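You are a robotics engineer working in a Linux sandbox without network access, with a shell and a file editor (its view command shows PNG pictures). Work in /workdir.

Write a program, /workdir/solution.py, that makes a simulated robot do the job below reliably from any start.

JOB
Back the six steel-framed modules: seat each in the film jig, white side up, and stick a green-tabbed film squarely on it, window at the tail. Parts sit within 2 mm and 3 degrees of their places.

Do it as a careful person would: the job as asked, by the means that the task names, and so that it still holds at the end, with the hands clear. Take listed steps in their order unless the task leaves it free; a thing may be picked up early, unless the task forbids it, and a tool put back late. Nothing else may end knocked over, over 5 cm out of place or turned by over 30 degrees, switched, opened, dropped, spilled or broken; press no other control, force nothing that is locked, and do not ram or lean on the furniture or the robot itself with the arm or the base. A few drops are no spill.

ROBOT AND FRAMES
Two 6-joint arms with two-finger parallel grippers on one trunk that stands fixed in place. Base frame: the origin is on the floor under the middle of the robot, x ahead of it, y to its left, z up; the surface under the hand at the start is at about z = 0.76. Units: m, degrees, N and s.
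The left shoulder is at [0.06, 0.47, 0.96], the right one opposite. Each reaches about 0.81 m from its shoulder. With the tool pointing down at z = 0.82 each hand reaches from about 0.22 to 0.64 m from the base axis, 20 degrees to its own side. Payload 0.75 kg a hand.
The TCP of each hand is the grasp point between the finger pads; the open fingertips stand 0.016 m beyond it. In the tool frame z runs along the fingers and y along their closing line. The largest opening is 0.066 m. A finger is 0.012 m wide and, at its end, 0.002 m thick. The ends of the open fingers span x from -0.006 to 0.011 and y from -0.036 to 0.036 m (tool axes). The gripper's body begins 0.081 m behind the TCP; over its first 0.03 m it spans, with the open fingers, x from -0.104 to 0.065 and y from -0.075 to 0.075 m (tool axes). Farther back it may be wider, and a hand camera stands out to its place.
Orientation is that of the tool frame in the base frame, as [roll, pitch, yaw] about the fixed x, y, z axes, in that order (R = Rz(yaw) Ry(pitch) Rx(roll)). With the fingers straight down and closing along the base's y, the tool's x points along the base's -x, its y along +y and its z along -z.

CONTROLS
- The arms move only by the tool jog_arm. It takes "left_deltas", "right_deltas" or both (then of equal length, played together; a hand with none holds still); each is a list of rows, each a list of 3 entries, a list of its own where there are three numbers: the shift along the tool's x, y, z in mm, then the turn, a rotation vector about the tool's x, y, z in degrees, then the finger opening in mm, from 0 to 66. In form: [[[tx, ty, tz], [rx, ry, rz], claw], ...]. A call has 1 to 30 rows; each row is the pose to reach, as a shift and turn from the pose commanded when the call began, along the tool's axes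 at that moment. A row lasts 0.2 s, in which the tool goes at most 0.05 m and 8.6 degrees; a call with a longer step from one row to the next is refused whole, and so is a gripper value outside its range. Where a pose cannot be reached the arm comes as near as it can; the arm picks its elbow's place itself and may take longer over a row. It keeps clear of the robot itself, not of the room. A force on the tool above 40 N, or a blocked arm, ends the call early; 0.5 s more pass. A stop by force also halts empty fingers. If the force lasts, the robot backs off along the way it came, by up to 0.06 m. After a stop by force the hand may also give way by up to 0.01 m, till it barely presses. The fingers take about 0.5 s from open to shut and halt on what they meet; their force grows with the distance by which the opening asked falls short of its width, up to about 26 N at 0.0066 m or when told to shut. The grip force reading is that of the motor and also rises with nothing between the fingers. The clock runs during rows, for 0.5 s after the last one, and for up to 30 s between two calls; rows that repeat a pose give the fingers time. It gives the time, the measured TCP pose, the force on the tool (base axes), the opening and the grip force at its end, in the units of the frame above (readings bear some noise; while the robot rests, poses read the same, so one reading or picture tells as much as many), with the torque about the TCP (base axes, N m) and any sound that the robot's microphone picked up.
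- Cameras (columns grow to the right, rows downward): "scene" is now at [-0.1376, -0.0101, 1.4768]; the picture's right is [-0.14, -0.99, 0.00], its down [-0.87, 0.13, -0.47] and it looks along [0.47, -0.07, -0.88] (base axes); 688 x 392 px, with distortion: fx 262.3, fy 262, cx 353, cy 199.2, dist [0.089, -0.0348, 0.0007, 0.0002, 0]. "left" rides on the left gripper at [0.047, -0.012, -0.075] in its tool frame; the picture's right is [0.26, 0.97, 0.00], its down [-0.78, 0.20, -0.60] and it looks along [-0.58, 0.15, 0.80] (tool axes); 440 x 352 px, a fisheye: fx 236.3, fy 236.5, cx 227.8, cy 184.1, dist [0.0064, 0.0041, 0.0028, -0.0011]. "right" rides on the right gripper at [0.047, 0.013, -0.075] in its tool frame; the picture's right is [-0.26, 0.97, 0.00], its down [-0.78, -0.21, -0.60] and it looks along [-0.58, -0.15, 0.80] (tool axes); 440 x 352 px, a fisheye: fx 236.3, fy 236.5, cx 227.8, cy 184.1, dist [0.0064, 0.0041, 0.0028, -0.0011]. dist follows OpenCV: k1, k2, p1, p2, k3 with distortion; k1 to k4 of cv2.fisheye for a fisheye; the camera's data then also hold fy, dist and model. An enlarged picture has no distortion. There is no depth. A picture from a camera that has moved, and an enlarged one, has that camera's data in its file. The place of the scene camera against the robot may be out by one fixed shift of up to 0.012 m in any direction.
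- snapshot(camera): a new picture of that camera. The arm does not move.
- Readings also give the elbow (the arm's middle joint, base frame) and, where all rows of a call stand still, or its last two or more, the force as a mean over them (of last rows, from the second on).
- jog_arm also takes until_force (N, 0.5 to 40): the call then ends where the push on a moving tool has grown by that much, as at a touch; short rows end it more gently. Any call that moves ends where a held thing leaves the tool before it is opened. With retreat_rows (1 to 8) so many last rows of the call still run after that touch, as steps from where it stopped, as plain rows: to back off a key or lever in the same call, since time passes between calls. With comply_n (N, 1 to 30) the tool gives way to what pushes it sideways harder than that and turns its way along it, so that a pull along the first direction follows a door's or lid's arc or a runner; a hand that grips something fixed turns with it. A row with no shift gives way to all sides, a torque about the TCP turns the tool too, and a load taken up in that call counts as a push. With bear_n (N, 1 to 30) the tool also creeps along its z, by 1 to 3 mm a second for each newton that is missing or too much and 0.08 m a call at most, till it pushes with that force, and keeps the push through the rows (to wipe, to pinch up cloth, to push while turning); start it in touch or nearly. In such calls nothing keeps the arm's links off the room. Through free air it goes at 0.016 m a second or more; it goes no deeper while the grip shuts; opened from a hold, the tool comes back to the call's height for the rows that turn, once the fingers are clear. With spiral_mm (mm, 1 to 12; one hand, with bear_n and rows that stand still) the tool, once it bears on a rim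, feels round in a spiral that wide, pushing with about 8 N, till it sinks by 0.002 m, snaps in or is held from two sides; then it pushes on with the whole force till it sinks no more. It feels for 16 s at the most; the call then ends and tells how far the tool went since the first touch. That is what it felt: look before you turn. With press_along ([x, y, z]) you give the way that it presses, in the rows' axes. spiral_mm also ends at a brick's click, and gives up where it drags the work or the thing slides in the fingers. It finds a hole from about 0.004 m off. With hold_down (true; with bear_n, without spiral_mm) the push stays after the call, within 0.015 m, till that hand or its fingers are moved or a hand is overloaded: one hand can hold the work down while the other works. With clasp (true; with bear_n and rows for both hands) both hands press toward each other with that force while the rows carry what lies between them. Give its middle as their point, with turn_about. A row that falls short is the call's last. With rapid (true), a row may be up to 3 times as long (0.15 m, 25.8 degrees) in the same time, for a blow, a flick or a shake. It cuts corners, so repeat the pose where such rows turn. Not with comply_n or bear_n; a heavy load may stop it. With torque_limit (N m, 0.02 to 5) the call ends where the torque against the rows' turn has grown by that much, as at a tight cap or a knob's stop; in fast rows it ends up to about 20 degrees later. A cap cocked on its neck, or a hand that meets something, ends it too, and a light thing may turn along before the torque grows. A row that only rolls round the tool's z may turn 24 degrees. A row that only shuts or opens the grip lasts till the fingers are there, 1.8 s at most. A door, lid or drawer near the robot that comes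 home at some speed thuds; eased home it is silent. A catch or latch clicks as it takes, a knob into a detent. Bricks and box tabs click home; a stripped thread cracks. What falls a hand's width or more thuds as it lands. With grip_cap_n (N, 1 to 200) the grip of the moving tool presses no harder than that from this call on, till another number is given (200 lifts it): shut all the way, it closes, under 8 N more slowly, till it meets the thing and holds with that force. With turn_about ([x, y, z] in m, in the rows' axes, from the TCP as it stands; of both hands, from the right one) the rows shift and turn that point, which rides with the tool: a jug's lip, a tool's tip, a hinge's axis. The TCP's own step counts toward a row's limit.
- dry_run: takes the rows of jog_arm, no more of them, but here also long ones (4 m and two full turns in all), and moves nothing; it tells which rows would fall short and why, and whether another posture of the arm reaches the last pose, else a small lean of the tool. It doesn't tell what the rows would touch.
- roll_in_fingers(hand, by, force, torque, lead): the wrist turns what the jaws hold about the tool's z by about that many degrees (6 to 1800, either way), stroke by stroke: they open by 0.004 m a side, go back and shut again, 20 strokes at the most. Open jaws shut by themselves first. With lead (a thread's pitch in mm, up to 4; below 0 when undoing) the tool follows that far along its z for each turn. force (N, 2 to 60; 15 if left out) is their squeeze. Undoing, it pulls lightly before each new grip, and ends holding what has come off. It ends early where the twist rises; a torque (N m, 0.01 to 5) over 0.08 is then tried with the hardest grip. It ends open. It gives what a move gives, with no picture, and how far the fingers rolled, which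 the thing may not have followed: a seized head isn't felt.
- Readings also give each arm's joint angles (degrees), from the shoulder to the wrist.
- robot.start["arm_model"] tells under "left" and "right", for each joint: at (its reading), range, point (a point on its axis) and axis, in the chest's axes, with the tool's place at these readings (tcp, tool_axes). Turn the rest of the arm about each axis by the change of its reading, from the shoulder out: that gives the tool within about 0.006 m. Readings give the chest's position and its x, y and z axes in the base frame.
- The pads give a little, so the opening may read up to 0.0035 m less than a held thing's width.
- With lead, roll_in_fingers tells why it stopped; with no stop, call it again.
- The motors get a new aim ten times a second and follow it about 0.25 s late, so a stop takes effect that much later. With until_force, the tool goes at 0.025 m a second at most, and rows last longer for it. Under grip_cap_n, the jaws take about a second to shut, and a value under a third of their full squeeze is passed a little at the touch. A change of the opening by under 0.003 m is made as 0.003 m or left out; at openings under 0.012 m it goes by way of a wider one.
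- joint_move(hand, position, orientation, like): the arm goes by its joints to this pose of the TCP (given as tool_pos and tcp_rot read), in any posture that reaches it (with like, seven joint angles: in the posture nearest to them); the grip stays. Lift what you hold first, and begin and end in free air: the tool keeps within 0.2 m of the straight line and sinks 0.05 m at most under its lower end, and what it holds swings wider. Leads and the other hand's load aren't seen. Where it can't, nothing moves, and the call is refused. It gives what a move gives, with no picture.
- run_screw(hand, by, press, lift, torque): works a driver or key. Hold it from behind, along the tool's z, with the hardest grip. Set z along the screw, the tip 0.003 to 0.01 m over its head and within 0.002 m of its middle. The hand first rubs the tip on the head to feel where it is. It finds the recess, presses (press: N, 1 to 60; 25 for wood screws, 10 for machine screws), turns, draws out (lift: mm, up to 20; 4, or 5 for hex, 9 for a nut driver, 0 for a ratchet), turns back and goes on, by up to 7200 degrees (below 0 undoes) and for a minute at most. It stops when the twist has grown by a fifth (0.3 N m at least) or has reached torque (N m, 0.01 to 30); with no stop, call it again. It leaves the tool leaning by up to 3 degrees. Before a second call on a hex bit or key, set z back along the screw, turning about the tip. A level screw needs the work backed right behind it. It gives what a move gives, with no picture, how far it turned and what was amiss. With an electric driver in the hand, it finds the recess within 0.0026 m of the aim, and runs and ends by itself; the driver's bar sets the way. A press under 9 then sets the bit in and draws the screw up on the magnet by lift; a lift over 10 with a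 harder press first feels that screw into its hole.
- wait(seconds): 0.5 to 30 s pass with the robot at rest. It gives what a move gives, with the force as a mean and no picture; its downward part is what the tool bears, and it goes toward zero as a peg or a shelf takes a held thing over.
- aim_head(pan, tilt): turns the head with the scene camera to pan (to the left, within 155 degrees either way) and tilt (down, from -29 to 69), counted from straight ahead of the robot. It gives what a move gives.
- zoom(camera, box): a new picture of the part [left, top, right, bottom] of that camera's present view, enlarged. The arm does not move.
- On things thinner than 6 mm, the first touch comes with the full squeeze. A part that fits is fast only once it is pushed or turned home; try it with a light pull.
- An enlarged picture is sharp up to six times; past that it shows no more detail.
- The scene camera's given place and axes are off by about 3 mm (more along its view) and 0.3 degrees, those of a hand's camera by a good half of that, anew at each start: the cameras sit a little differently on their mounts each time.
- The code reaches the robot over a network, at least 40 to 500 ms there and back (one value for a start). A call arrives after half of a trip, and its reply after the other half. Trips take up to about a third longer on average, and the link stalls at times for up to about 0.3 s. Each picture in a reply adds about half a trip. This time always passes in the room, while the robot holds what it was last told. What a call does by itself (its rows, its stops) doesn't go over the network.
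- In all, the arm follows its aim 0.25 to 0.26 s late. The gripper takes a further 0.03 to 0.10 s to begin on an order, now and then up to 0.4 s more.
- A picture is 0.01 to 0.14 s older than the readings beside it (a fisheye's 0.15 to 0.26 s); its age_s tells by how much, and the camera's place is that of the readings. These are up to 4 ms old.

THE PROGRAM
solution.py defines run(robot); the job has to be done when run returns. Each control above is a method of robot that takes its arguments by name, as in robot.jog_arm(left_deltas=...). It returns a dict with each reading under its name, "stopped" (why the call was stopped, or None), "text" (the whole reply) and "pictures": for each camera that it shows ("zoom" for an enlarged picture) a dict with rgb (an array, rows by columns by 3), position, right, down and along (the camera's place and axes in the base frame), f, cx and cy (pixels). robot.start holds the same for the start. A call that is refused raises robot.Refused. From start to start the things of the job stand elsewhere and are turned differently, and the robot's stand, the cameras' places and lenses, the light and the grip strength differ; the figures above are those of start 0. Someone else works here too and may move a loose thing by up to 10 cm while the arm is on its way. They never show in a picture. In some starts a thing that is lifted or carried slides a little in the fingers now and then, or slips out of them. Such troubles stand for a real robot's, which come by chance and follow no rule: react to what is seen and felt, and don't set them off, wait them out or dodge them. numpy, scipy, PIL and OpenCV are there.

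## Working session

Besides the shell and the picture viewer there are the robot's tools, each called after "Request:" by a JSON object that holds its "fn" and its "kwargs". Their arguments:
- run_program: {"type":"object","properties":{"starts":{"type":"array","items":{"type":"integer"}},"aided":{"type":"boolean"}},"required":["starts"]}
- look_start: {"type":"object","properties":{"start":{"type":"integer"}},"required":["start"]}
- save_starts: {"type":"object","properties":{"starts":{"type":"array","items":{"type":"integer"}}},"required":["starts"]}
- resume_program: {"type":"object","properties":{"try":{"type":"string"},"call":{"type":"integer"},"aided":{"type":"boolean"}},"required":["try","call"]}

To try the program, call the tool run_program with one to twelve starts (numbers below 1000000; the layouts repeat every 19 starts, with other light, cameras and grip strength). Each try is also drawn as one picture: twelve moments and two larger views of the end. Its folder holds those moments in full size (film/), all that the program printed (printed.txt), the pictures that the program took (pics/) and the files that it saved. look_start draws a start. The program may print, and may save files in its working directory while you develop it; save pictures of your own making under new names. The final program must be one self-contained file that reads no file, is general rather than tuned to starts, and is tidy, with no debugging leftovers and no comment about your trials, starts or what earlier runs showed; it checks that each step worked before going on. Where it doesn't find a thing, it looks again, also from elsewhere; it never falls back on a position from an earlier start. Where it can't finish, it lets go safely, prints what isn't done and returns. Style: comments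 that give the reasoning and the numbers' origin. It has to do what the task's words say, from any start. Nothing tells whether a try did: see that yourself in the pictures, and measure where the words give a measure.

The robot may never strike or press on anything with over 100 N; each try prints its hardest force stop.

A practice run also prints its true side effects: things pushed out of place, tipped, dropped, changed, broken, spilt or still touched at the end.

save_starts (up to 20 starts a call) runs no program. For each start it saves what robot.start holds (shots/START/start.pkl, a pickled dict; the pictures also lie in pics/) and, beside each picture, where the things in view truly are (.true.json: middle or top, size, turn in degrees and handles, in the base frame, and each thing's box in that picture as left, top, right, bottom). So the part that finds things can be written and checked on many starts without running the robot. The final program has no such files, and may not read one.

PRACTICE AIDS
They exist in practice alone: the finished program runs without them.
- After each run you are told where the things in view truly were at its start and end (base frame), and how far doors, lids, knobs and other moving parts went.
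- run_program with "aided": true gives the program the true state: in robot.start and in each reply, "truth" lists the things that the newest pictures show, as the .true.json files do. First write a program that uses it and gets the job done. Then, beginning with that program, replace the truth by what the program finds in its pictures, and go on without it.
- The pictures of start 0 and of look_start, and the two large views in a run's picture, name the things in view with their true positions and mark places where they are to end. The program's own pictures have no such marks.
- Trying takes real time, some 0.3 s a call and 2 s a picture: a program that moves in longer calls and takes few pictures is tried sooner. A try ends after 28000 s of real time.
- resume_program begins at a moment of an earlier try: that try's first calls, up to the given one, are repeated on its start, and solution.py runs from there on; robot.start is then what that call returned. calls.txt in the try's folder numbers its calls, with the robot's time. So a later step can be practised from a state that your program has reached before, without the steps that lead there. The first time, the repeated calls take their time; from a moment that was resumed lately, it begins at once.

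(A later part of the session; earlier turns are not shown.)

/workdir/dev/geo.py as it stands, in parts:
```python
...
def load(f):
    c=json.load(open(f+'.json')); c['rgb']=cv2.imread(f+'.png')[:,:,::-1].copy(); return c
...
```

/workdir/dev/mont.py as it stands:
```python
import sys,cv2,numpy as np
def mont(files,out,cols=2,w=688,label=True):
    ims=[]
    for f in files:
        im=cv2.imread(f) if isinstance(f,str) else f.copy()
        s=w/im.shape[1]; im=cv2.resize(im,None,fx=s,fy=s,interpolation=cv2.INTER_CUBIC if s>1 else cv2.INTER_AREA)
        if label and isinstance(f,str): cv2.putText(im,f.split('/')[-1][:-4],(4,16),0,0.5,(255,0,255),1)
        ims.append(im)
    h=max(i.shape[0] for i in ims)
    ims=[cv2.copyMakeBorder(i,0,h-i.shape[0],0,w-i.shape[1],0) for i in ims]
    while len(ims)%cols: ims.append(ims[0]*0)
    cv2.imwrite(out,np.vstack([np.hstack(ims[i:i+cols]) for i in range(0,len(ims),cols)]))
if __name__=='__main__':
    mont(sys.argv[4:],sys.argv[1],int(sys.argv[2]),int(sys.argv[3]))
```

View /workdir/v/a.png

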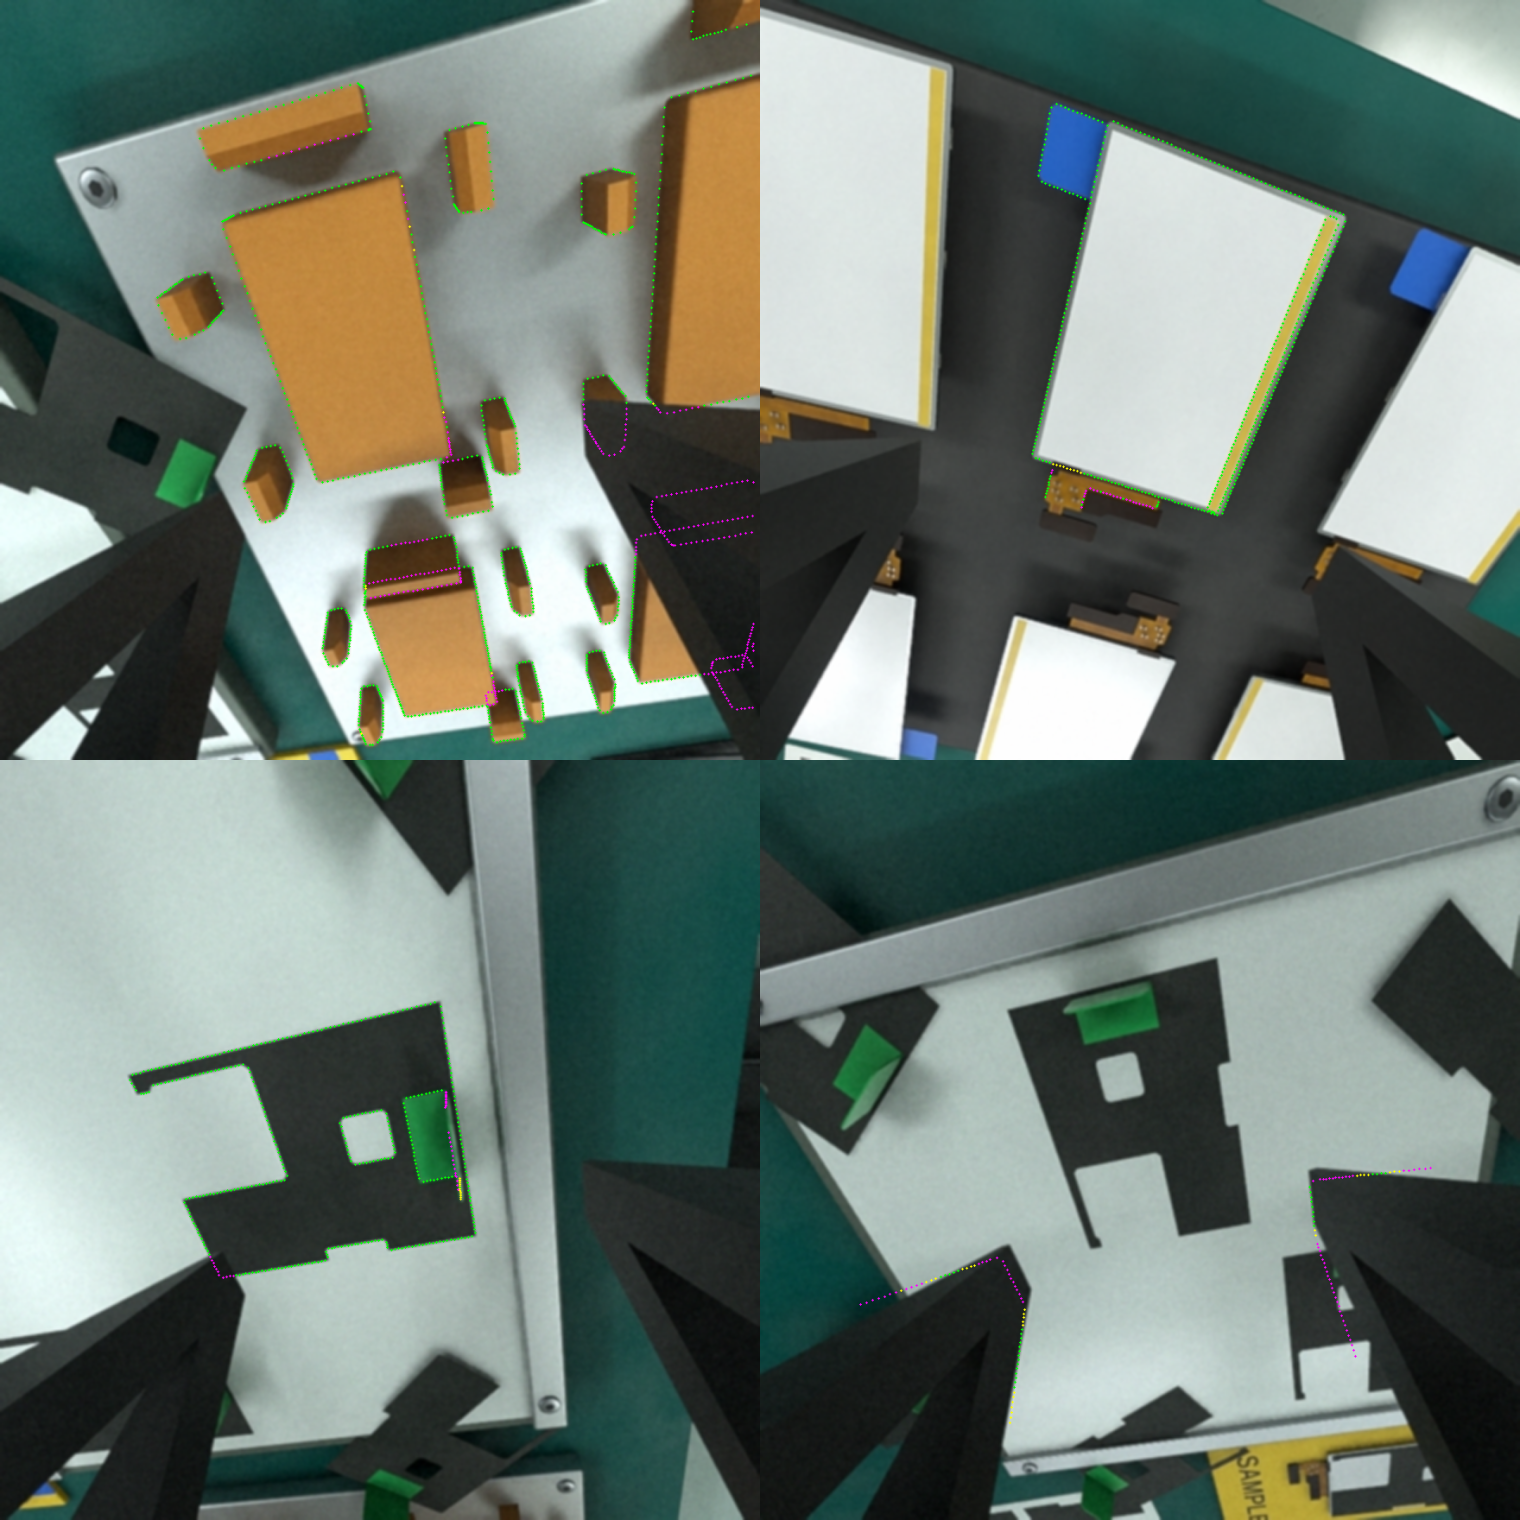

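```bash
cd /workdir; ls; ls dev src runs; cat src/1_geometry.py src/2_shapes.py
```

```text
dev
pics
runs
shots
solution.py
src
start0
v
dev:
base.py
calib_jig.py
calib_part.py
geo.py
jig.pkl
kin.py
lib.py
mont.py
t1.py

runs:
002_start1
003_start0
004_start0
005_start0
006_start0

src:
1_geometry.py
2_shapes.py
3_vision.py
import itertools
import heapq

import cv2
import numpy as np
from scipy.spatial.transform import Rotation

MM = 0.001
DEG = np.pi / 180


# ---------------------------------------------------------------- poses
# A pose is a 4 x 4 matrix; a twist is a small shift and turn in a pose's own axes.

def pose(position=(0, 0, 0), turn=(0, 0, 0)):
    result = np.eye(4)
    result[:3, :3] = cv2.Rodrigues(np.array(turn, float))[0]
    result[:3, 3] = position
    return result


def level(position, yaw):
    return pose(position, (0, 0, yaw))


def from_axes(position, axes):
    """The pose with these (rounded) x, y and z axes."""
    u, _, v = np.linalg.svd(np.array(axes, float).T)
    result = pose(position)
    result[:3, :3] = u @ v
    return result


def inverse(T):
    result = np.eye(4)
    result[:3, :3] = T[:3, :3].T
    result[:3, 3] = -T[:3, :3].T @ T[:3, 3]
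    return result


def apply(T, points):
    return np.asarray(points, float) @ T[:3, :3].T + T[:3, 3]


def twisted(T, twist):
    return T @ pose(twist[:3], twist[3:])


def twist_between(A, B):
    """The twist that takes A to B."""
    step = inverse(A) @ B
    return np.r_[step[:3, 3], Rotation.from_matrix(step[:3, :3]).as_rotvec()]


def adjoint(T):
    """Carries a twist from T's own axes to those that T is given in."""
    R, p = T[:3, :3], T[:3, 3]
    return np.block([[R, np.cross(p, R.T).T], [np.zeros((3, 3)), R]])


def raised(T, height):
    return pose((0, 0, height)) @ T


def yaw_of(T):
    return np.arctan2(T[1, 0], T[0, 0])


def tilt_of(T):
    return np.arccos(np.clip(T[2, 2], -1, 1))


def wrapped(angle):
    return (angle + np.pi) % (2 * np.pi) - np.pi


def distance(A, B):
    return np.linalg.norm(A[:3, 3] - B[:3, 3])


def spread(shift_mm, turn_deg):
    """Covariance of a twist, from standard deviations (one number or three)."""
    return np.diag(np.r_[np.ones(3) * shift_mm * MM, np.ones(3) * turn_deg * DEG] ** 2)


# ---------------------------------------------------------------- the things' shapes
# Sizes are in mm, measured in close pictures from several sides. Every part has its origin
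# in the middle of its top, x toward the module's tail (the film's window) and z up.

def box(x, y, z):
    return np.array(list(itertools.product(x, y, z)), float) * MM


def rectangle(x, y, z=0):
    return [(x[0], y[0], z), (x[1], y[0], z), (x[1], y[1], z), (x[0], y[1], z)]


class Shape:
    """Coloured outlines for the exact fit, and coloured spots for the first search."""

    def __init__(self):
        self.lines, self.spots = [], []

    def line(self, a, b, inward, colour, faces=None, weight=1.0):
        """An edge with its colour on the inward side. With the normals of the two faces
        that meet in it, it counts only where it is part of the silhouette."""
        faces = [(0, 0, 1), (0, 0, -1)] if faces is None else faces
        self.lines.append((np.array(a) * MM, np.array(b) * MM, inward, faces, colour, weight))

    def outline(self, corners, colour, skip=(), weight=1.0):
        """A level polygon that has its colour on the left of the way round."""
        corners = np.array(corners, float)
        for i, (a, b) in enumerate(zip(corners, np.roll(corners, -1, axis=0))):
            if i not in skip:
                self.line(a, b, np.cross((0, 0, 1), b - a), colour, weight=weight)

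    def prism(self, base, top, colour, open_top=False):
        """A convex solid between two polygons with matching corners."""
        base, top = np.array(base, float), np.array(top, float)
        middle, count = np.vstack([base, top]).mean(axis=0), len(base)

        def normal(a, b, c):
            n = np.cross(b - a, c - a)
            return n * np.sign(n @ (a - middle))

        sides = [normal(base[i], base[(i + 1) % count], top[i]) for i in range(count)]
        for i in range(count):
            edges = [(base[i], top[i], sides[i - 1])]
            for end in (base,) if open_top else (base, top):
                edges.append((end[i], end[(i + 1) % count], normal(*end[:3])))
            for a, b, other in edges:
                self.line(a, b, middle - a, colour, [sides[i], other])

    def patch(self, points, colour, weight):
        """Points that show this colour (weight > 0) or do not (weight < 0)."""
        self.spots.append((np.array(points, float) * MM, colour, weight))

    def finish(self, pitch_mm):
        """Samples the edges, leaving out the rounded half millimetre at each corner."""
        samples = []
        for a, b, inward, faces, colour, weight in self.lines:
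            length = np.linalg.norm(b - a)
            count = max(1, int(round(length / (pitch_mm * MM))))
            for at in 0.5 * MM + (np.arange(count) + 0.5) / count * (length - MM):
                along = (b - a) / length
                samples.append((a + at * along, along, inward / np.linalg.norm(inward),
                                faces, colour, weight))
        (self.points, self.along, self.inward, self.faces, self.colour,
         self.weight) = map(np.array, zip(*samples))
        self.pitch = pitch_mm * MM
        return self


def grid(x, y, z=0, step=4):
    """Points that fill a level rectangle."""
    axes = [np.linspace(*span, max(1, int(round((span[1] - span[0]) / step)) + 1))
            for span in (x, y)]
    return [(a, b, z) for a in axes[0] for b in axes[1]]


MODULE_HALF = np.array([37.0, 27.5])
MODULE_THICK = 3.0 * MM


def module_shape():
    shape = Shape()
    x, y = (-MODULE_HALF[0], MODULE_HALF[0]), (-MODULE_HALF[1], MODULE_HALF[1])
    # The steel rim, 1 mm wide, looks anything from white to dark, so it counts less.
    shape.outline(rectangle(x, y), "light", weight=0.4)
    shape.outline(rectangle((-35.9, 36.6), (23.1, 26.2)), "yellow")
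    shape.outline(rectangle((-36.4, -22.6), (-39.8, -28), -2.7), "blue", skip=(2,))
    shape.outline([(38.5, -21.5, -1.7), (48.5, -21.5, -1.7), (48.5, -11, -1.7),
                   (41.3, -11, -1.7), (41.3, 9.5, -1.7), (38.5, 9.5, -1.7)],
                  "orange", skip=(1, 5), weight=0.6)
    shape.patch(grid((-33, 33), (-24, 20), step=8), "light", 1.0)
    shape.patch(grid((-33, 33), (24.6, 24.6)), "yellow", 1.0)
    shape.patch(grid((-34, -25), (-38, -30), -2.7, 3), "blue", 1.0)
    shape.patch(grid((40, 47), (-19.5, -13), -1.7, 3), "orange", 0.5)
    shape.patch(grid((-33, 33), (31, 31), step=8) + grid((-17, 33), (-31, -31), step=8)
                + grid((-42, -42), (-24, 24), step=8), "light", -0.5)
    return shape.finish(1.0)


TAB_X, TAB_HALF_WIDTH, TAB_HEIGHT = -34.8, 10.0, 18.5


def film_shape():
    shape = Shape()
    rim = [(-36.5, -27), (35.2, -27), (35.2, -22.8), (31.4, -22.8), (31.4, -24), (7.4, -24),
           (7.4, 3), (36.5, 3), (36.5, 27), (4.1, 27), (4.1, 23.6), (-12.8, 23.6),
           (-12.8, 27), (-36.5, 27)]
    shape.outline([(x, y, 0) for x, y in rim], "black", skip=(3,))
    shape.outline(rectangle((-20.5, -9.4), (-8.6, 2.6))[::-1], "black")
    y, top = TAB_HALF_WIDTH, TAB_HEIGHT
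    shape.outline(rectangle((TAB_X, -24.9), (-y, y)), "green", skip=(3,))
    for a, b, inward in [((-y, 1), (-y, top - 3), (0, 1, 0)), ((y, 1), (y, top - 3), (0, -1, 0)),
                         ((3 - y, top), (y - 3, top), (0, 0, -1))]:
        shape.line((TAB_X, *a), (TAB_X, *b), np.array(inward), "green", weight=0.3)
    shape.patch(grid((-34, 34), (13, 21), step=6) + grid((-34, 5), (-24, -13), step=6)
                + grid((-6, 5), (-8, 8), step=6), "black", 1.5)
    shape.patch(grid((11, 35), (-20, 0), step=6) + grid((-17, -13), (-5, -1)), "black", -0.6)
    shape.patch(grid((-34, 34), (30, 30), step=6) + grid((-34, 34), (-30, -30), step=6)
                + grid((40, 40), (5, 25), step=6) + grid((-40, -40), (-25, 25), step=6),
                "black", -0.7)
    shape.patch(grid((-32, -27), (-8, 8)) + [(TAB_X, b, c) for b in (-7, 0, 7) for c in (5, 10, 15)],
                "green", 0.8)
    return shape.finish(1.0)


# The jig's origin lies level with the tops of its six pedestals, 20 mm over the bench.
BENCH_Z = 0.76
JIG_Z = BENCH_Z + 20 * MM
NESTS = [(x * MM, y * MM) for x in (-53, 53) for y in (-88, 0, 88)]
POST_TOP = 7.2
# Guide posts of a nest: the axis across them, their side, and their span along the other axis.
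POSTS = [(1, 1, (-34, -22)), (1, 1, (22, 34)), (1, -1, (-21, -13)), (1, -1, (22, 34)),
         (0, -1, (-14, 14)), (0, 1, (14, 26))]
NEST_HALF = (37.35, 27.75)


def jig_shape():
    shape, floor, tops, gaps = Shape(), -11.75, [], []
    for x, y in np.array(NESTS) / MM:
        shift = np.array([x, y, 0])
        shape.prism(*(rectangle((-29.85, 29.85), (-17.85, 17.85), z) + shift
                      for z in (floor, -0.2)), "orange")
        for axis, side, span in POSTS:
            # 6 mm thick, with a lead-in of 2.5 mm over the top 3.7 mm.
            section = [(0, floor), (6.05, floor), (6.05, POST_TOP), (2.5, POST_TOP), (0, 3.5)]
            ends = np.array([[(side * (NEST_HALF[axis] + out), at, z) for out, z in section]
                             for at in span])
            ends = (ends[..., [1, 0, 2]] if axis else ends) + shift
            shape.prism(*ends, "orange")
            tops += [ends[:, 2:].mean(axis=(0, 1)), ends.mean(axis=(0, 1))]
        shape.patch(grid((-26, 26), (-14, 14), step=13) + shift, "orange", 1 / 6)
        gaps += list(grid((0, 10), (-50, 50), floor, 10) + shift)
    shape.patch(tops, "orange", 1.0)
    shape.patch([p for p in gaps if abs((p[1] + 44) % 88 - 44) > 28], "orange", -1.0)
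    return shape.finish(1.5)


# A finger is a wedge with a flat pad; its tip stands 16 mm beyond the TCP.
TIP = 16.0


def finger_section(opening_mm, side, back_mm):
    """The corners of a finger's cross-section, so far back from its tip."""
    x = (-5.4 - 0.28 * back_mm, 5.4 + 0.36 * back_mm)
    y = side * (opening_mm / 2 + np.array([0, 1.3 + 0.36 * back_mm]))
    return rectangle(x, y, TIP - back_mm)


def fingertips_shape(opening_mm):
    shape = Shape()
    for side in (-1, 1):
        shape.prism(finger_section(opening_mm, side, 0), finger_section(opening_mm, side, 25),
                    "black", open_top=True)
    return shape.finish(1.0)


MODULE, FILM, JIG = module_shape(), film_shape(), jig_shape()
```

```bash
cd /workdir; cat src/3_vision.py; cat dev/base.py dev/kin.py dev/lib.py dev/t1.py
```

```text
# ---------------------------------------------------------------- seeing

def ramp(value, low, high):
    return np.clip((value - low) / (high - low), 0, 1)


class View:
    """An enlarged picture (these have no distortion) and the pose of its camera."""

    def __init__(self, picture):
        self.f, self.centre = picture["f"], np.array([picture["cx"], picture["cy"]])
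        self.camera = from_axes(picture["position"],
                                [picture[axis] for axis in ("right", "down", "along")])
        self.rgb = cv2.GaussianBlur(picture["rgb"].astype(np.float32), (0, 0), 0.7)
        self.size = np.array(self.rgb.shape[1::-1])
        self.hidden = np.zeros(self.rgb.shape[:2], np.uint8)
        self.colours = self._colours()

    def _colours(self):
        """How much each pixel looks like each colour, 0 to 1. Hues are ratios, taken after
        balancing on the palest pixels, so that light and colour cast matter little."""
        rgb = cv2.GaussianBlur(self.rgb, (0, 0), 0.5)
        low, high = rgb.min(axis=2), rgb.max(axis=2)
        pale = (low > 0.7 * high) & (low > 110) & (high < 245)
        if pale.sum() > 500:
            white = np.median(rgb[pale], axis=0)
            rgb = rgb * (white.mean() / white)
        r, g, b = np.moveaxis(rgb, 2, 0)
        low, high = rgb.min(axis=2), rgb.max(axis=2)
        scale = high + 15
        grey = 1 - ramp((high - low) / scale, 0.2, 0.36)
        warm = ramp((r - b) / scale, 0.18, 0.34)
        reddish = ramp((r - g) / (np.abs(r - b) + 5), 0.26, 0.42)
        return {"orange": warm * reddish,
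                "yellow": ramp((np.minimum(r, g) - b) / scale, 0.12, 0.28) * (1 - reddish),
                "blue": ramp((b - np.maximum(r, g)) / scale, 0.12, 0.26),
                "green": ramp((g - np.maximum(r, b)) / scale, 0.13, 0.27),
                "black": grey * (1 - ramp(high, 80, 125)),
                "light": np.maximum(grey, warm * (1 - reddish)) * ramp(high, 75, 125)}

    def project(self, points):
        """Pixels of points in the base frame; what is behind the camera falls far outside."""
        local = apply(inverse(self.camera), points)
        return self.f * local[..., :2] / np.maximum(local[..., 2:], 1e-4) + self.centre

    def on_plane(self, pixel, z):
        ray = self.camera[:3, :3] @ np.r_[(np.asarray(pixel) - self.centre) / self.f, 1]
        return self.camera[:3, 3] + ray * (z - self.camera[2, 3]) / ray[2]

    def hide(self, points):
        """Marks what a convex thing with these corners covers, plus two pixels."""
        hull = cv2.convexHull(np.clip(self.project(points), -5000, 5000).astype(np.int32))
        cv2.fillConvexPoly(self.hidden, hull, 1)
        cv2.polylines(self.hidden, [hull], True, 1, 5)

    def sample(self, image, pixels, outside=0):
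        pixels = np.clip(pixels, -9, 9999).astype(np.float32)
        flat = pixels.reshape(-1, pixels.shape[-2], 2)
        values = np.concatenate([cv2.remap(image, flat[i:i + 30000], None, cv2.INTER_LINEAR,
                                           borderValue=outside)
                                 for i in range(0, len(flat), 30000)])
        return values.reshape(pixels.shape[:-1] + image.shape[2:])

    def shows(self, pixels):
        return self.sample(self.hidden, pixels, outside=1) == 0

    def match(self, shape, poses):
        """How well the shape's spots agree with the picture at each pose, -1 to 1."""
        poses = np.asarray(poses)
        score, total = 0, 0
        for points, colour, weight in shape.spots:
            pixels = self.project(points @ poses[:, :3, :3].transpose(0, 2, 1)
                                  + poses[:, None, :3, 3])
            agree = (2 * self.sample(self.colours[colour], pixels) - 1) * self.shows(pixels)
            score, total = score + weight * agree.mean(axis=1), total + abs(weight)
        return score / total

    def search(self, shape, guess, reach, step, yaws):
        """The best match on a grid of shifts and turns about the guess, and its score."""
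        count = int(round(reach / step))
        shifts = np.array([(x, y, 0) for x in range(-count, count + 1)
                           for y in range(-count, count + 1)]) * step
        poses = np.repeat([guess @ level((0, 0, 0), yaw) for yaw in yaws], len(shifts), axis=0)
        poses[:, :3, 3] += np.tile(shifts, (len(yaws), 1))
        scores = self.match(shape, poses)
        return poses[scores.argmax()], scores.max()

    def _silhouette(self, shape, T):
        """The shape's edge samples in sight: indices, pixels, outward normals, spacing."""
        eye = apply(inverse(T), self.camera[:3, 3])
        facing = np.einsum("nfk,nk->nf", shape.faces, eye - shape.points)
        index = np.flatnonzero(facing[:, 0] * facing[:, 1] <= 0)
        pixels = self.project(apply(T, shape.points[index]))
        keep = self.shows(pixels[None])[0] & (np.abs(pixels - self.size / 2)
                                              < self.size / 2 - 4).all(axis=1)
        index, pixels = index[keep], pixels[keep]
        along, inward = (self.project(apply(T, shape.points[index] + 1e-4 * way[index])) - pixels
                         for way in (shape.along, shape.inward))
        length = np.linalg.norm(along, axis=1) + 1e-9
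        normals = along[:, ::-1] * (1, -1) / length[:, None]
        normals *= np.where((normals * inward).sum(axis=1) > 0, -1, 1)[:, None]
        return index, pixels, normals, length * shape.pitch / 1e-4

    def _edges(self, pixels, normals, colours, reach):
        """How far along each normal its colour ends (pixels), and where it does at all.
        The colour picks the edge; the steepest change of the picture places it."""
        steps = np.arange(-reach - 2, reach + 2.01, 0.5)
        line = pixels[:, None] + steps[None, :, None] * normals[:, None]
        inside = np.zeros(line.shape[:2], np.float32)
        for colour in set(colours):
            inside[colours == colour] = self.sample(self.colours[colour], line[colours == colour])
        rgb = self.sample(self.rgb, line)
        slope = np.linalg.norm(np.gradient(rgb, axis=1), axis=2)
        ends = np.zeros_like(inside)
        ends[:, 4:-4] = inside[:, :-8] * (1 - inside[:, 8:])
        ends *= self.shows(line)
        peak = (slope >= np.roll(slope, 1, axis=1)) & (slope > np.roll(slope, -1, axis=1))
        merit = ends * peak * np.sqrt(slope) * np.exp(-0.7 * (steps / reach) ** 2)
        best, row = np.clip(merit.argmax(axis=1), 1, len(steps) - 2), np.arange(len(pixels))
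        before, at, after = (slope[row, best + i] for i in (-1, 0, 1))
        fine = 0.25 * (before - after) / np.minimum(before - 2 * at + after, -1e-6)
        return steps[best] + np.clip(fine, -0.5, 0.5), (ends[row, best] > 0.3) & (at > 2)

    def fit(self, shape, start, expected, covariance, reach=10):
        """Moves the shape from start till its outlines lie on the picture's edges, weighed
        against the expected pose and its covariance. Edges far from the rest are ignored."""
        T, prior = start, np.linalg.inv(covariance)
        result = Fit(T, np.zeros((6, 6)), 0.0, 0.0)
        for reach in [r for r in (16, 10, 7, 5) if r <= reach] + [3.5, 2.5, 2.5]:
            index, pixels, normals, spacing = self._silhouette(shape, T)
            if len(index) < 10:
                break
            shift, found = self._edges(pixels, normals, shape.colour[index], reach)
            points, normals = shape.points[index][found], normals[found]
            goal = (pixels[found] + shift[found, None] * normals)
            length = (shape.weight[index] * spacing)[found]
            for _ in range(4):
                to_camera = inverse(self.camera) @ T
                local = apply(to_camera, points)
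                miss = ((goal - self.project(apply(T, points))) * normals).sum(axis=1)
                pull = np.c_[normals, -(normals * local[:, :2]).sum(axis=1) / local[:, 2]]
                pull = pull * self.f / local[:, 2:] @ to_camera[:3, :3]
                jacobian = np.c_[pull, np.cross(points, pull)]
                # An edge 60 pixels long is taken to be good to 0.3 pixels.
                weight = length / 60 / 0.3 ** 2 / (1 + (miss / (0.45 * reach)) ** 2) ** 2
                information = jacobian.T @ (jacobian * weight[:, None])
                T = twisted(T, np.linalg.solve(
                    information + prior,
                    jacobian.T @ (weight * miss) - prior @ twist_between(expected, T)))
            good = spacing[found][np.abs(miss) < 1].sum()
            result = Fit(T, information, good / spacing.sum(), good)
        return result


class Fit:
    """A fitted pose, what the picture tells about it (an inverse covariance), and how much
    of the outline in sight lies on edges: as a share and in pixels."""

    def __init__(self, T, information, share, length):
        self.pose, self.information, self.share, self.length = T, information, share, length


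import numpy as np, cv2, pickle, time
from scipy.spatial.transform import Rotation as Rot
DOWN=np.diag([-1.,1.,-1.])
def Rz(a): return Rot.from_euler('z',a,degrees=True).as_matrix()
def Ry(a): return Rot.from_euler('y',a,degrees=True).as_matrix()
def Rx(a): return Rot.from_euler('x',a,degrees=True).as_matrix()
LOG=[]
def brief(r,h):
    return f"t={r['time_s']} {h} p={r[h+'_tool_pos']} r={r[h+'_tcp_rot']} F={r[h+'_force']} w={r[h+'_gripper_width']} g={r[h+'_grip_force']} j={r[h+'_joint angles']} stop={r['stopped']}"
class Arm:
    def __init__(s,robot,h):
        s.robot=robot; s.h=h; s.r=robot.start
        s.p,s.R=s.pose(); s.claw=66.
    def pose(s):
        return np.array(s.r[s.h+'_tool_pos']),Rot.from_euler('xyz',s.r[s.h+'_tcp_rot'],degrees=True).as_matrix()
    def go(s,p=None,R=None,claw=None,step=0.03,rstep=7,hold=0,**kw):
        p=s.p if p is None else np.array(p,float); R=s.R if R is None else R
        if claw is not None: s.claw=float(claw)
        d=s.R.T@(p-s.p); rv=Rot.from_matrix(s.R.T@R).as_rotvec(degrees=True)
        n=int(max(1,np.ceil(np.linalg.norm(d)/step),np.ceil(np.linalg.norm(rv)/rstep)))
        assert n+hold<=30,n
        rows=[[list(d*1000*min(k,n)/n),list(rv*min(k,n)/n),s.claw] for k in range(1,n+1+hold)]
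        s.r=s.robot.jog_arm(**{s.h+'_deltas':rows},**kw)
        s.p,s.R=p,R
        print('go',np.round(p,4),brief(s.r,s.h))
        return s.r
def keep(name,r):
    LOG.append((name,r)); pickle.dump(LOG,open('log.pkl','wb'))
import numpy as np
from scipy.spatial.transform import Rotation as Rot
def rv(v): return Rot.from_rotvec(v).as_matrix()
class Kin:
    def __init__(s,start,h):
        m=start['arm_model'][h]; k=[0,1,3,4,5,6]
        C=np.array(start['chest axes']).T; c=np.array(start['chest position'])
        s.q0=np.radians(np.array(m['at'])[k]); s.pt=np.array(m['point'])[k]@C.T+c
        a=np.array(m['axis'])[k]@C.T; s.ax=a/np.linalg.norm(a,axis=1)[:,None]
        s.p0=C@m['tcp']+c; u,_,v=np.linalg.svd(C@np.array(m['tool_axes']).T); s.R0=u@v
        s.lim=np.radians(np.array(m['range'])[k])
    def fk(s,q):
        R=np.eye(3); t=np.zeros(3); A=[];P=[]
        for a,p,d in zip(s.ax,s.pt,q-s.q0):
            A.append(R@a); P.append(R@p+t); M=rv(a*d); t=t+R@(p-M@p); R=R@M
        p=R@s.p0+t; A=np.array(A);P=np.array(P)
        return p,R@s.R0,np.vstack([np.cross(A,p-P).T,A.T]),P
    def ik(s,p,R,q):
        q=q.copy()
        for _ in range(30):
            pp,RR,J,_=s.fk(q); e=np.r_[p-pp,Rot.from_matrix(R@RR.T).as_rotvec()]
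            q+=np.linalg.solve(J.T@J+1e-7*np.eye(6),J.T@e)
            if abs(e).max()<1e-7: break
        return q
import glob,json,cv2,numpy as np,pickle
for _f in sorted(glob.glob('/workdir/src/[1-9]_*.py')): exec(compile(open(_f).read(),_f,'exec'))
np.set_printoptions(linewidth=200,precision=2,suppress=True)
def load(f):
    c=json.load(open(f+'.json')); c['rgb']=cv2.imread(f+'.png')[:,:,::-1].copy(); return c
def draw(view,items,scale=2):
    im=cv2.resize(np.clip(view.rgb,0,255).astype(np.uint8)[:,:,::-1],None,fx=scale,fy=scale,interpolation=cv2.INTER_CUBIC)
    h=cv2.resize(view.hidden,None,fx=scale,fy=scale,interpolation=cv2.INTER_NEAREST)>0; im[h,0]=np.minimum(im[h,0].astype(int)+50,255)
    for shape,T in items:
        i,px,n,sp=view._silhouette(shape,T)
        if len(i)==0: continue
        d,ok=view._edges(px,n,shape.colour[i],2.5)
        for u,o,dd in zip(px,ok,d): cv2.circle(im,tuple(np.round((u+.5)*scale-.5).astype(int)),1 if scale>1 else 0,((0,255,0) if abs(dd)<1 else (0,255,255)) if o else (255,0,255),-1)
    return im
def tw(t): return np.r_[t[:3]*1000,t[3:]/DEG]
from mont import mont
import sys,time; sys.path.insert(0,'dev')
from lib import *
J=level((0.41,-0.05,JIG_Z),0); ims=[]
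for f in ['004_start0/pics/%03d_zoom'%i for i in(20,22,25,27,30,32,35,37)]+['003_start0/pics/%03d_zoom'%i for i in(24,6)]:
    t=time.time(); v=View(load('runs/'+f))
    g,s=v.search(JIG,J,0.03,0.003,np.arange(-6,7,3)*DEG)
    F=v.fit(JIG,g,J,spread(30,5),16)
    print(f,round(s,2),tw(twist_between(J,F.pose)),round(F.share,2),round(F.length),tw(np.sqrt(np.diag(np.linalg.inv(F.information)))),round(time.time()-t,2))
    ims.append(draw(v,[(JIG,F.pose)]))
v=View(load('runs/003_start0/pics/011_zoom')); M=level((0.347-0.0095,0.241+0.006,0.78),0)
g,s=v.search(MODULE,M,0.03,0.002,np.arange(-9,10,3)*DEG); F=v.fit(MODULE,g,M,spread(30,5)); print(s,tw(twist_between(M,F.pose)),F.share,F.length); a=draw(v,[(MODULE,F.pose)])
v=View(load('runs/004_start0/pics/045_zoom')); M=level((0.374,-0.322,0.7745),0)
g,s=v.search(FILM,M,0.03,0.002,np.arange(-9,10,3)*DEG); F=v.fit(FILM,g,M,spread(30,5)); print(s,tw(twist_between(M,F.pose)),F.share,F.length); b=draw(v,[(FILM,F.pose)])
L=pickle.load(open('runs/006_start0/log.pkl','rb'))
for k,w,p,e in [(3,65.8,[0.3717,-0.3183,0.8627],[179.4,0.3,-180]),(4,54.7,[0.3713,-0.3183,0.8623],[179.4,0.3,179.9]),(5,29.8,[0.3707,-0.3183,0.862],[179.4,0.2,179.9]),(6,11.8,[0.3704,-0.3183,0.8618],[179.4,0.1,179.9])]:
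    v=View(L[k][1]['pictures']['zoom']); T=pose(p,Rotation.from_euler('xyz',e,degrees=True).as_rotvec()); S=fingertips_shape(w)
    F=v.fit(S,T,T,spread(4,0.2),16); print(w,tw(twist_between(T,F.pose)),F.share,F.length, (inverse(T)@v.camera)[:3,3]*1000)
    if k==4: c=draw(v,[(S,F.pose)])
mont([ims[0],a,b,c],'v/a.png',2,760)
```

View /workdir/start0/pics/000_scene.png

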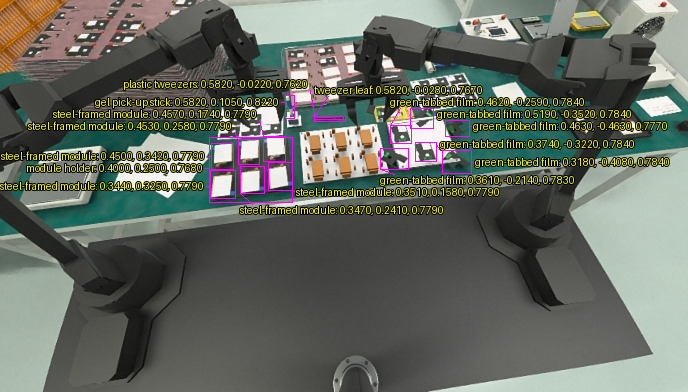

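```bash
cd /workdir; ls v; ls shots/0 shots/0/pics; python3 -c "
import json,glob
for f in glob.glob('shots/0/pics/*scene*.true.json'): 
    d=json.load(open(f)); 
    for t in (d if isinstance(d,list) else d.get('things',d)): print(t)
"; cat dev/mont.py dev/geo.py; python3 -c "
import pickle
s=pickle.load(open('/workdir/shots/0/start.pkl','rb')); print(s.keys()); print(s['arm_model'])"
```

```text
a.png
all.png
b.png
c.png
d.png
left.png
right.png
scene.png
shots/0:
pics
start.pkl

shots/0/pics:
000_left.json
000_left.png
000_left.true.json
000_right.json
000_right.png
000_right.true.json
000_scene.json
000_scene.png
000_scene.true.json
{'name': 'steel-framed module', 'centre': [0.344, 0.325, 0.779], 'size': [0.094, 0.067, 0.003], 'yaw': -1.0, 'tilt': 0, 'foot_top_z': [0.777, 0.78], 'box': [210, 170, 235, 198]}
{'name': 'green-tabbed film', 'centre': [0.361, -0.214, 0.783], 'size': [0.073, 0.054, 0.019], 'yaw': -136.0, 'tilt': 5, 'foot_top_z': [0.77, 0.796], 'box': [380, 148, 408, 169]}
{'name': 'steel-framed module', 'centre': [0.347, 0.241, 0.779], 'size': [0.094, 0.067, 0.003], 'yaw': 0.0, 'tilt': 0, 'foot_top_z': [0.777, 0.78], 'box': [240, 166, 264, 193]}
{'name': 'green-tabbed film', 'centre': [0.374, -0.322, 0.784], 'size': [0.073, 0.054, 0.019], 'yaw': 0.0, 'tilt': 0, 'foot_top_z': [0.774, 0.793], 'box': [415, 142, 436, 161]}
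{'name': 'steel-framed module', 'centre': [0.351, 0.158, 0.779], 'size': [0.094, 0.067, 0.003], 'yaw': 5.0, 'tilt': 0, 'foot_top_z': [0.777, 0.78], 'box': [268, 162, 292, 190]}
{'name': 'green-tabbed film', 'centre': [0.318, -0.408, 0.784], 'size': [0.073, 0.054, 0.019], 'yaw': -146.0, 'tilt': 0, 'foot_top_z': [0.775, 0.794], 'box': [442, 150, 471, 173]}
{'name': 'steel-framed module', 'centre': [0.45, 0.342, 0.779], 'size': [0.094, 0.067, 0.003], 'yaw': -177.0, 'tilt': 0, 'foot_top_z': [0.777, 0.78], 'box': [211, 143, 233, 169]}
{'name': 'green-tabbed film', 'centre': [0.462, -0.259, 0.784], 'size': [0.073, 0.054, 0.019], 'yaw': 0.0, 'tilt': 0, 'foot_top_z': [0.774, 0.793], 'box': [390, 125, 411, 143]}
{'name': 'steel-framed module', 'centre': [0.453, 0.258, 0.779], 'size': [0.094, 0.067, 0.003], 'yaw': 179.0, 'tilt': 0, 'foot_top_z': [0.777, 0.78], 'box': [238, 139, 259, 164]}
{'name': 'green-tabbed film', 'centre': [0.519, -0.352, 0.784], 'size': [0.073, 0.054, 0.019], 'yaw': 118.0, 'tilt': 1, 'foot_top_z': [0.775, 0.794], 'box': [410, 108, 433, 128]}
{'name': 'steel-framed module', 'centre': [0.457, 0.174, 0.779], 'size': [0.094, 0.067, 0.003], 'yaw': -178.0, 'tilt': 0, 'foot_top_z': [0.777, 0.78], 'box': [263, 136, 285, 161]}
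{'name': 'green-tabbed film', 'centre': [0.463, -0.463, 0.777], 'size': [0.073, 0.054, 0.019], 'yaw': -65.0, 'tilt': 10, 'foot_top_z': [0.76, 0.794], 'box': [445, 120, 469, 136]}
{'name': 'module holder', 'centre': [0.4, 0.25, 0.768], 'size': [0.244, 0.208, 0.017], 'yaw': -88.0, 'tilt': 0, 'foot_top_z': [0.76, 0.777], 'box': [209, 137, 292, 202]}
{'name': 'gel pick-up stick', 'centre': [0.582, 0.105, 0.822], 'size': [0.012, 0.012, 0.108], 'yaw': 90.0, 'tilt': 0, 'foot_top_z': [0.768, 0.876], 'box': [285, 95, 294, 118]}
{'name': 'tweezer leaf', 'centre': [0.582, -0.028, 0.767], 'moves': 'turns', 'axis': [1.0, 0.0, 0.0], 'pivot': [0.582, -0.076, 0.763], 'now': 5.0, 'shut_open': [5.0, 0.0], 'box': [314, 116, 343, 119]}
{'name': 'plastic tweezers', 'centre': [0.582, -0.022, 0.762], 'size': [0.115, 0.011, 0.004], 'yaw': 90.0, 'tilt': 0, 'foot_top_z': [0.76, 0.764], 'box': [314, 116, 345, 121]}
import sys,cv2,numpy as np
def mont(files,out,cols=2,w=688,label=True):
    ims=[]
    for f in files:
        im=cv2.imread(f) if isinstance(f,str) else f.copy()
        s=w/im.shape[1]; im=cv2.resize(im,None,fx=s,fy=s,interpolation=cv2.INTER_CUBIC if s>1 else cv2.INTER_AREA)
        if label and isinstance(f,str): cv2.putText(im,f.split('/')[-1][:-4],(4,16),0,0.5,(255,0,255),1)
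        ims.append(im)
    h=max(i.shape[0] for i in ims)
    ims=[cv2.copyMakeBorder(i,0,h-i.shape[0],0,w-i.shape[1],0) for i in ims]
    while len(ims)%cols: ims.append(ims[0]*0)
    cv2.imwrite(out,np.vstack([np.hstack(ims[i:i+cols]) for i in range(0,len(ims),cols)]))
if __name__=='__main__':
    mont(sys.argv[4:],sys.argv[1],int(sys.argv[2]),int(sys.argv[3]))
import json,cv2,numpy as np
def load(f):
    c=json.load(open(f+'.json')); c['rgb']=cv2.imread(f+'.png')[:,:,::-1].copy(); return c
def camR(c):
    R=np.array([c['right'],c['down'],c['along']],float).T
    u,s,v=np.linalg.svd(R); return u@v
def proj(c,P,R=None,t=None):
    R=camR(c) if R is None else R; t=np.array(c['position']) if t is None else t
    q=(np.asarray(P,float)-t)@R
    x,y=q[...,0]/q[...,2],q[...,1]/q[...,2]
    if c.get('model')=='fisheye':
        r=np.hypot(q[...,0],q[...,1])+1e-12; th=np.arctan2(r,q[...,2]); k=c['dist']
        td=th*(1+k[0]*th**2+k[1]*th**4+k[2]*th**6+k[3]*th**8); x,y=q[...,0]/r*td,q[...,1]/r*td
    elif c.get('model')=='radial':
        k=c['dist']; r2=x*x+y*y; m=1+k[0]*r2+k[1]*r2*r2
        x,y=x*m+2*k[2]*x*y+k[3]*(r2+2*x*x),y*m+k[2]*(r2+2*y*y)+2*k[3]*x*y
    return np.stack([c['f']*x+c['cx'],c.get('fy',c['f'])*y+c['cy']],-1)
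def back(c,uv,z,R=None,t=None):
    R=camR(c) if R is None else R; t=np.array(c['position']) if t is None else t
    uv=np.asarray(uv,float)
    d=np.stack([(uv[...,0]-c['cx'])/c['f'],(uv[...,1]-c['cy'])/c['f'],np.ones(uv.shape[:-1])],-1)@R.T
    return t+d*((z-t[2])/d[...,2])[...,None]
def ortho(c,x0,x1,y0,y1,z,res,grid=0.01,R=None,t=None):
    xs=np.arange(x1,x0,-res); ys=np.arange(y1,y0,-res)
    P=np.stack(np.broadcast_arrays(xs[:,None],ys[None,:],z),-1)
    uv=proj(c,P,R,t).astype(np.float32)
    im=cv2.remap(c['rgb'][:,:,::-1].copy(),uv[...,0],uv[...,1],cv2.INTER_CUBIC)
    if grid:
        ov=im.copy()
        for x in np.arange(np.ceil(x0/grid),np.floor(x1/grid)+1)*grid:
            r=int(round((x1-x)/res)); cv2.line(ov,(0,r),(im.shape[1],r),(255,0,255),1); cv2.putText(im,'%d'%round(x*1000),(2,r-2),0,0.4,(0,255,255),1)
        for y in np.arange(np.ceil(y0/grid),np.floor(y1/grid)+1)*grid:
            r=int(round((y1-y)/res)); cv2.line(ov,(r,0),(r,im.shape[0]),(255,0,255),1); cv2.putText(im,'%d'%round(y*1000),(r+2,12),0,0.4,(0,255,255),1)
        im=cv2.addWeighted(im,0.7,ov,0.3,0)
    return im
dict_keys(['stopped', 'text', 'time_s', 'left_tool_pos', 'left_tcp_rot', 'left_force', 'left_wrist_torque', 'left_gripper_width', 'left_grip_force', 'left_joint angles', 'left_elbow', 'right_tool_pos', 'right_tcp_rot', 'right_force', 'right_wrist_torque', 'right_gripper_width', 'right_grip_force', 'right_joint angles', 'right_elbow', 'chest position', 'chest axes', 'head pan, tilt', 'pictures', 'arm_model'])
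{'left': {'at': [51.74, 15.33, 0.0, 74.44, 0.07, 91.18, 51.56], 'range': [[-175.0, 175.0], [-104.0, 70.0], [0.0, 0.0], [2.0, 178.0], [-175.0, 175.0], [-105.0, 126.0], [-175.0, 175.0]], 'point': [[0.06, 0.47, -0.048], [0.06, 0.47, 0.0], [0.06, 0.47, 0.0], [0.1447, 0.3626, 0.2736], [0.2685, 0.2056, 0.2743], [0.3304, 0.127, 0.2747], [0.3293, 0.1283, 0.17]], 'axis': [[0.0, 0.0, -1.0], [0.7852, 0.6192, 0.0], [0.0, 0.0, 0.0], [0.7852, 0.6192, 0.0], [-0.6192, 0.7852, -0.0039], [0.7852, 0.6192, -0.0012], [0.0114, -0.0124, 0.9999]], 'slides': [False, False, False, False, False, False, False], 'tcp': [0.3283, 0.1295, 0.075], 'tool_axes': [[-0.9999, 0.0024, 0.0106], [0.0025, 0.9999, 0.0124], [-0.0106, 0.0124, -0.9999]]}, 'right': {'at': [52.08, 16.99, 0.0, 78.8, 0.07, 85.21, 51.86], 'range': [[-175.0, 175.0], [-104.0, 70.0], [0.0, 0.0], [2.0, 178.0], [-175.0, 175.0], [-105.0, 126.0], [-175.0, 175.0]], 'point': [[0.06, -0.47, -0.0481], [0.06, -0.47, 0.0], [0.06, -0.47, 0.0], [0.1489, -0.3559, 0.2695], [0.2712, -0.199, 0.2493], [0.3323, -0.1205, 0.2392], [0.3311, -0.1218, 0.1345]], 'axis': [[0.0, 0.0, 1.0], [-0.7888, 0.6146, 0.0], [0.0, 0.0, 0.0], [-0.7888, 0.6146, 0.0], [0.6115, 0.7848, -0.1009], [-0.7888, 0.6147, 0.0012], [-0.0116, -0.013, -0.9998]], 'slides': [False, False, False, False, False, False, False], 'tcp': [0.3301, -0.1231, 0.0395], 'tool_axes': [[-0.9999, -0.0029, 0.0109], [-0.003, 0.9999, -0.013], [-0.0108, -0.013, -0.9999]]}}
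```

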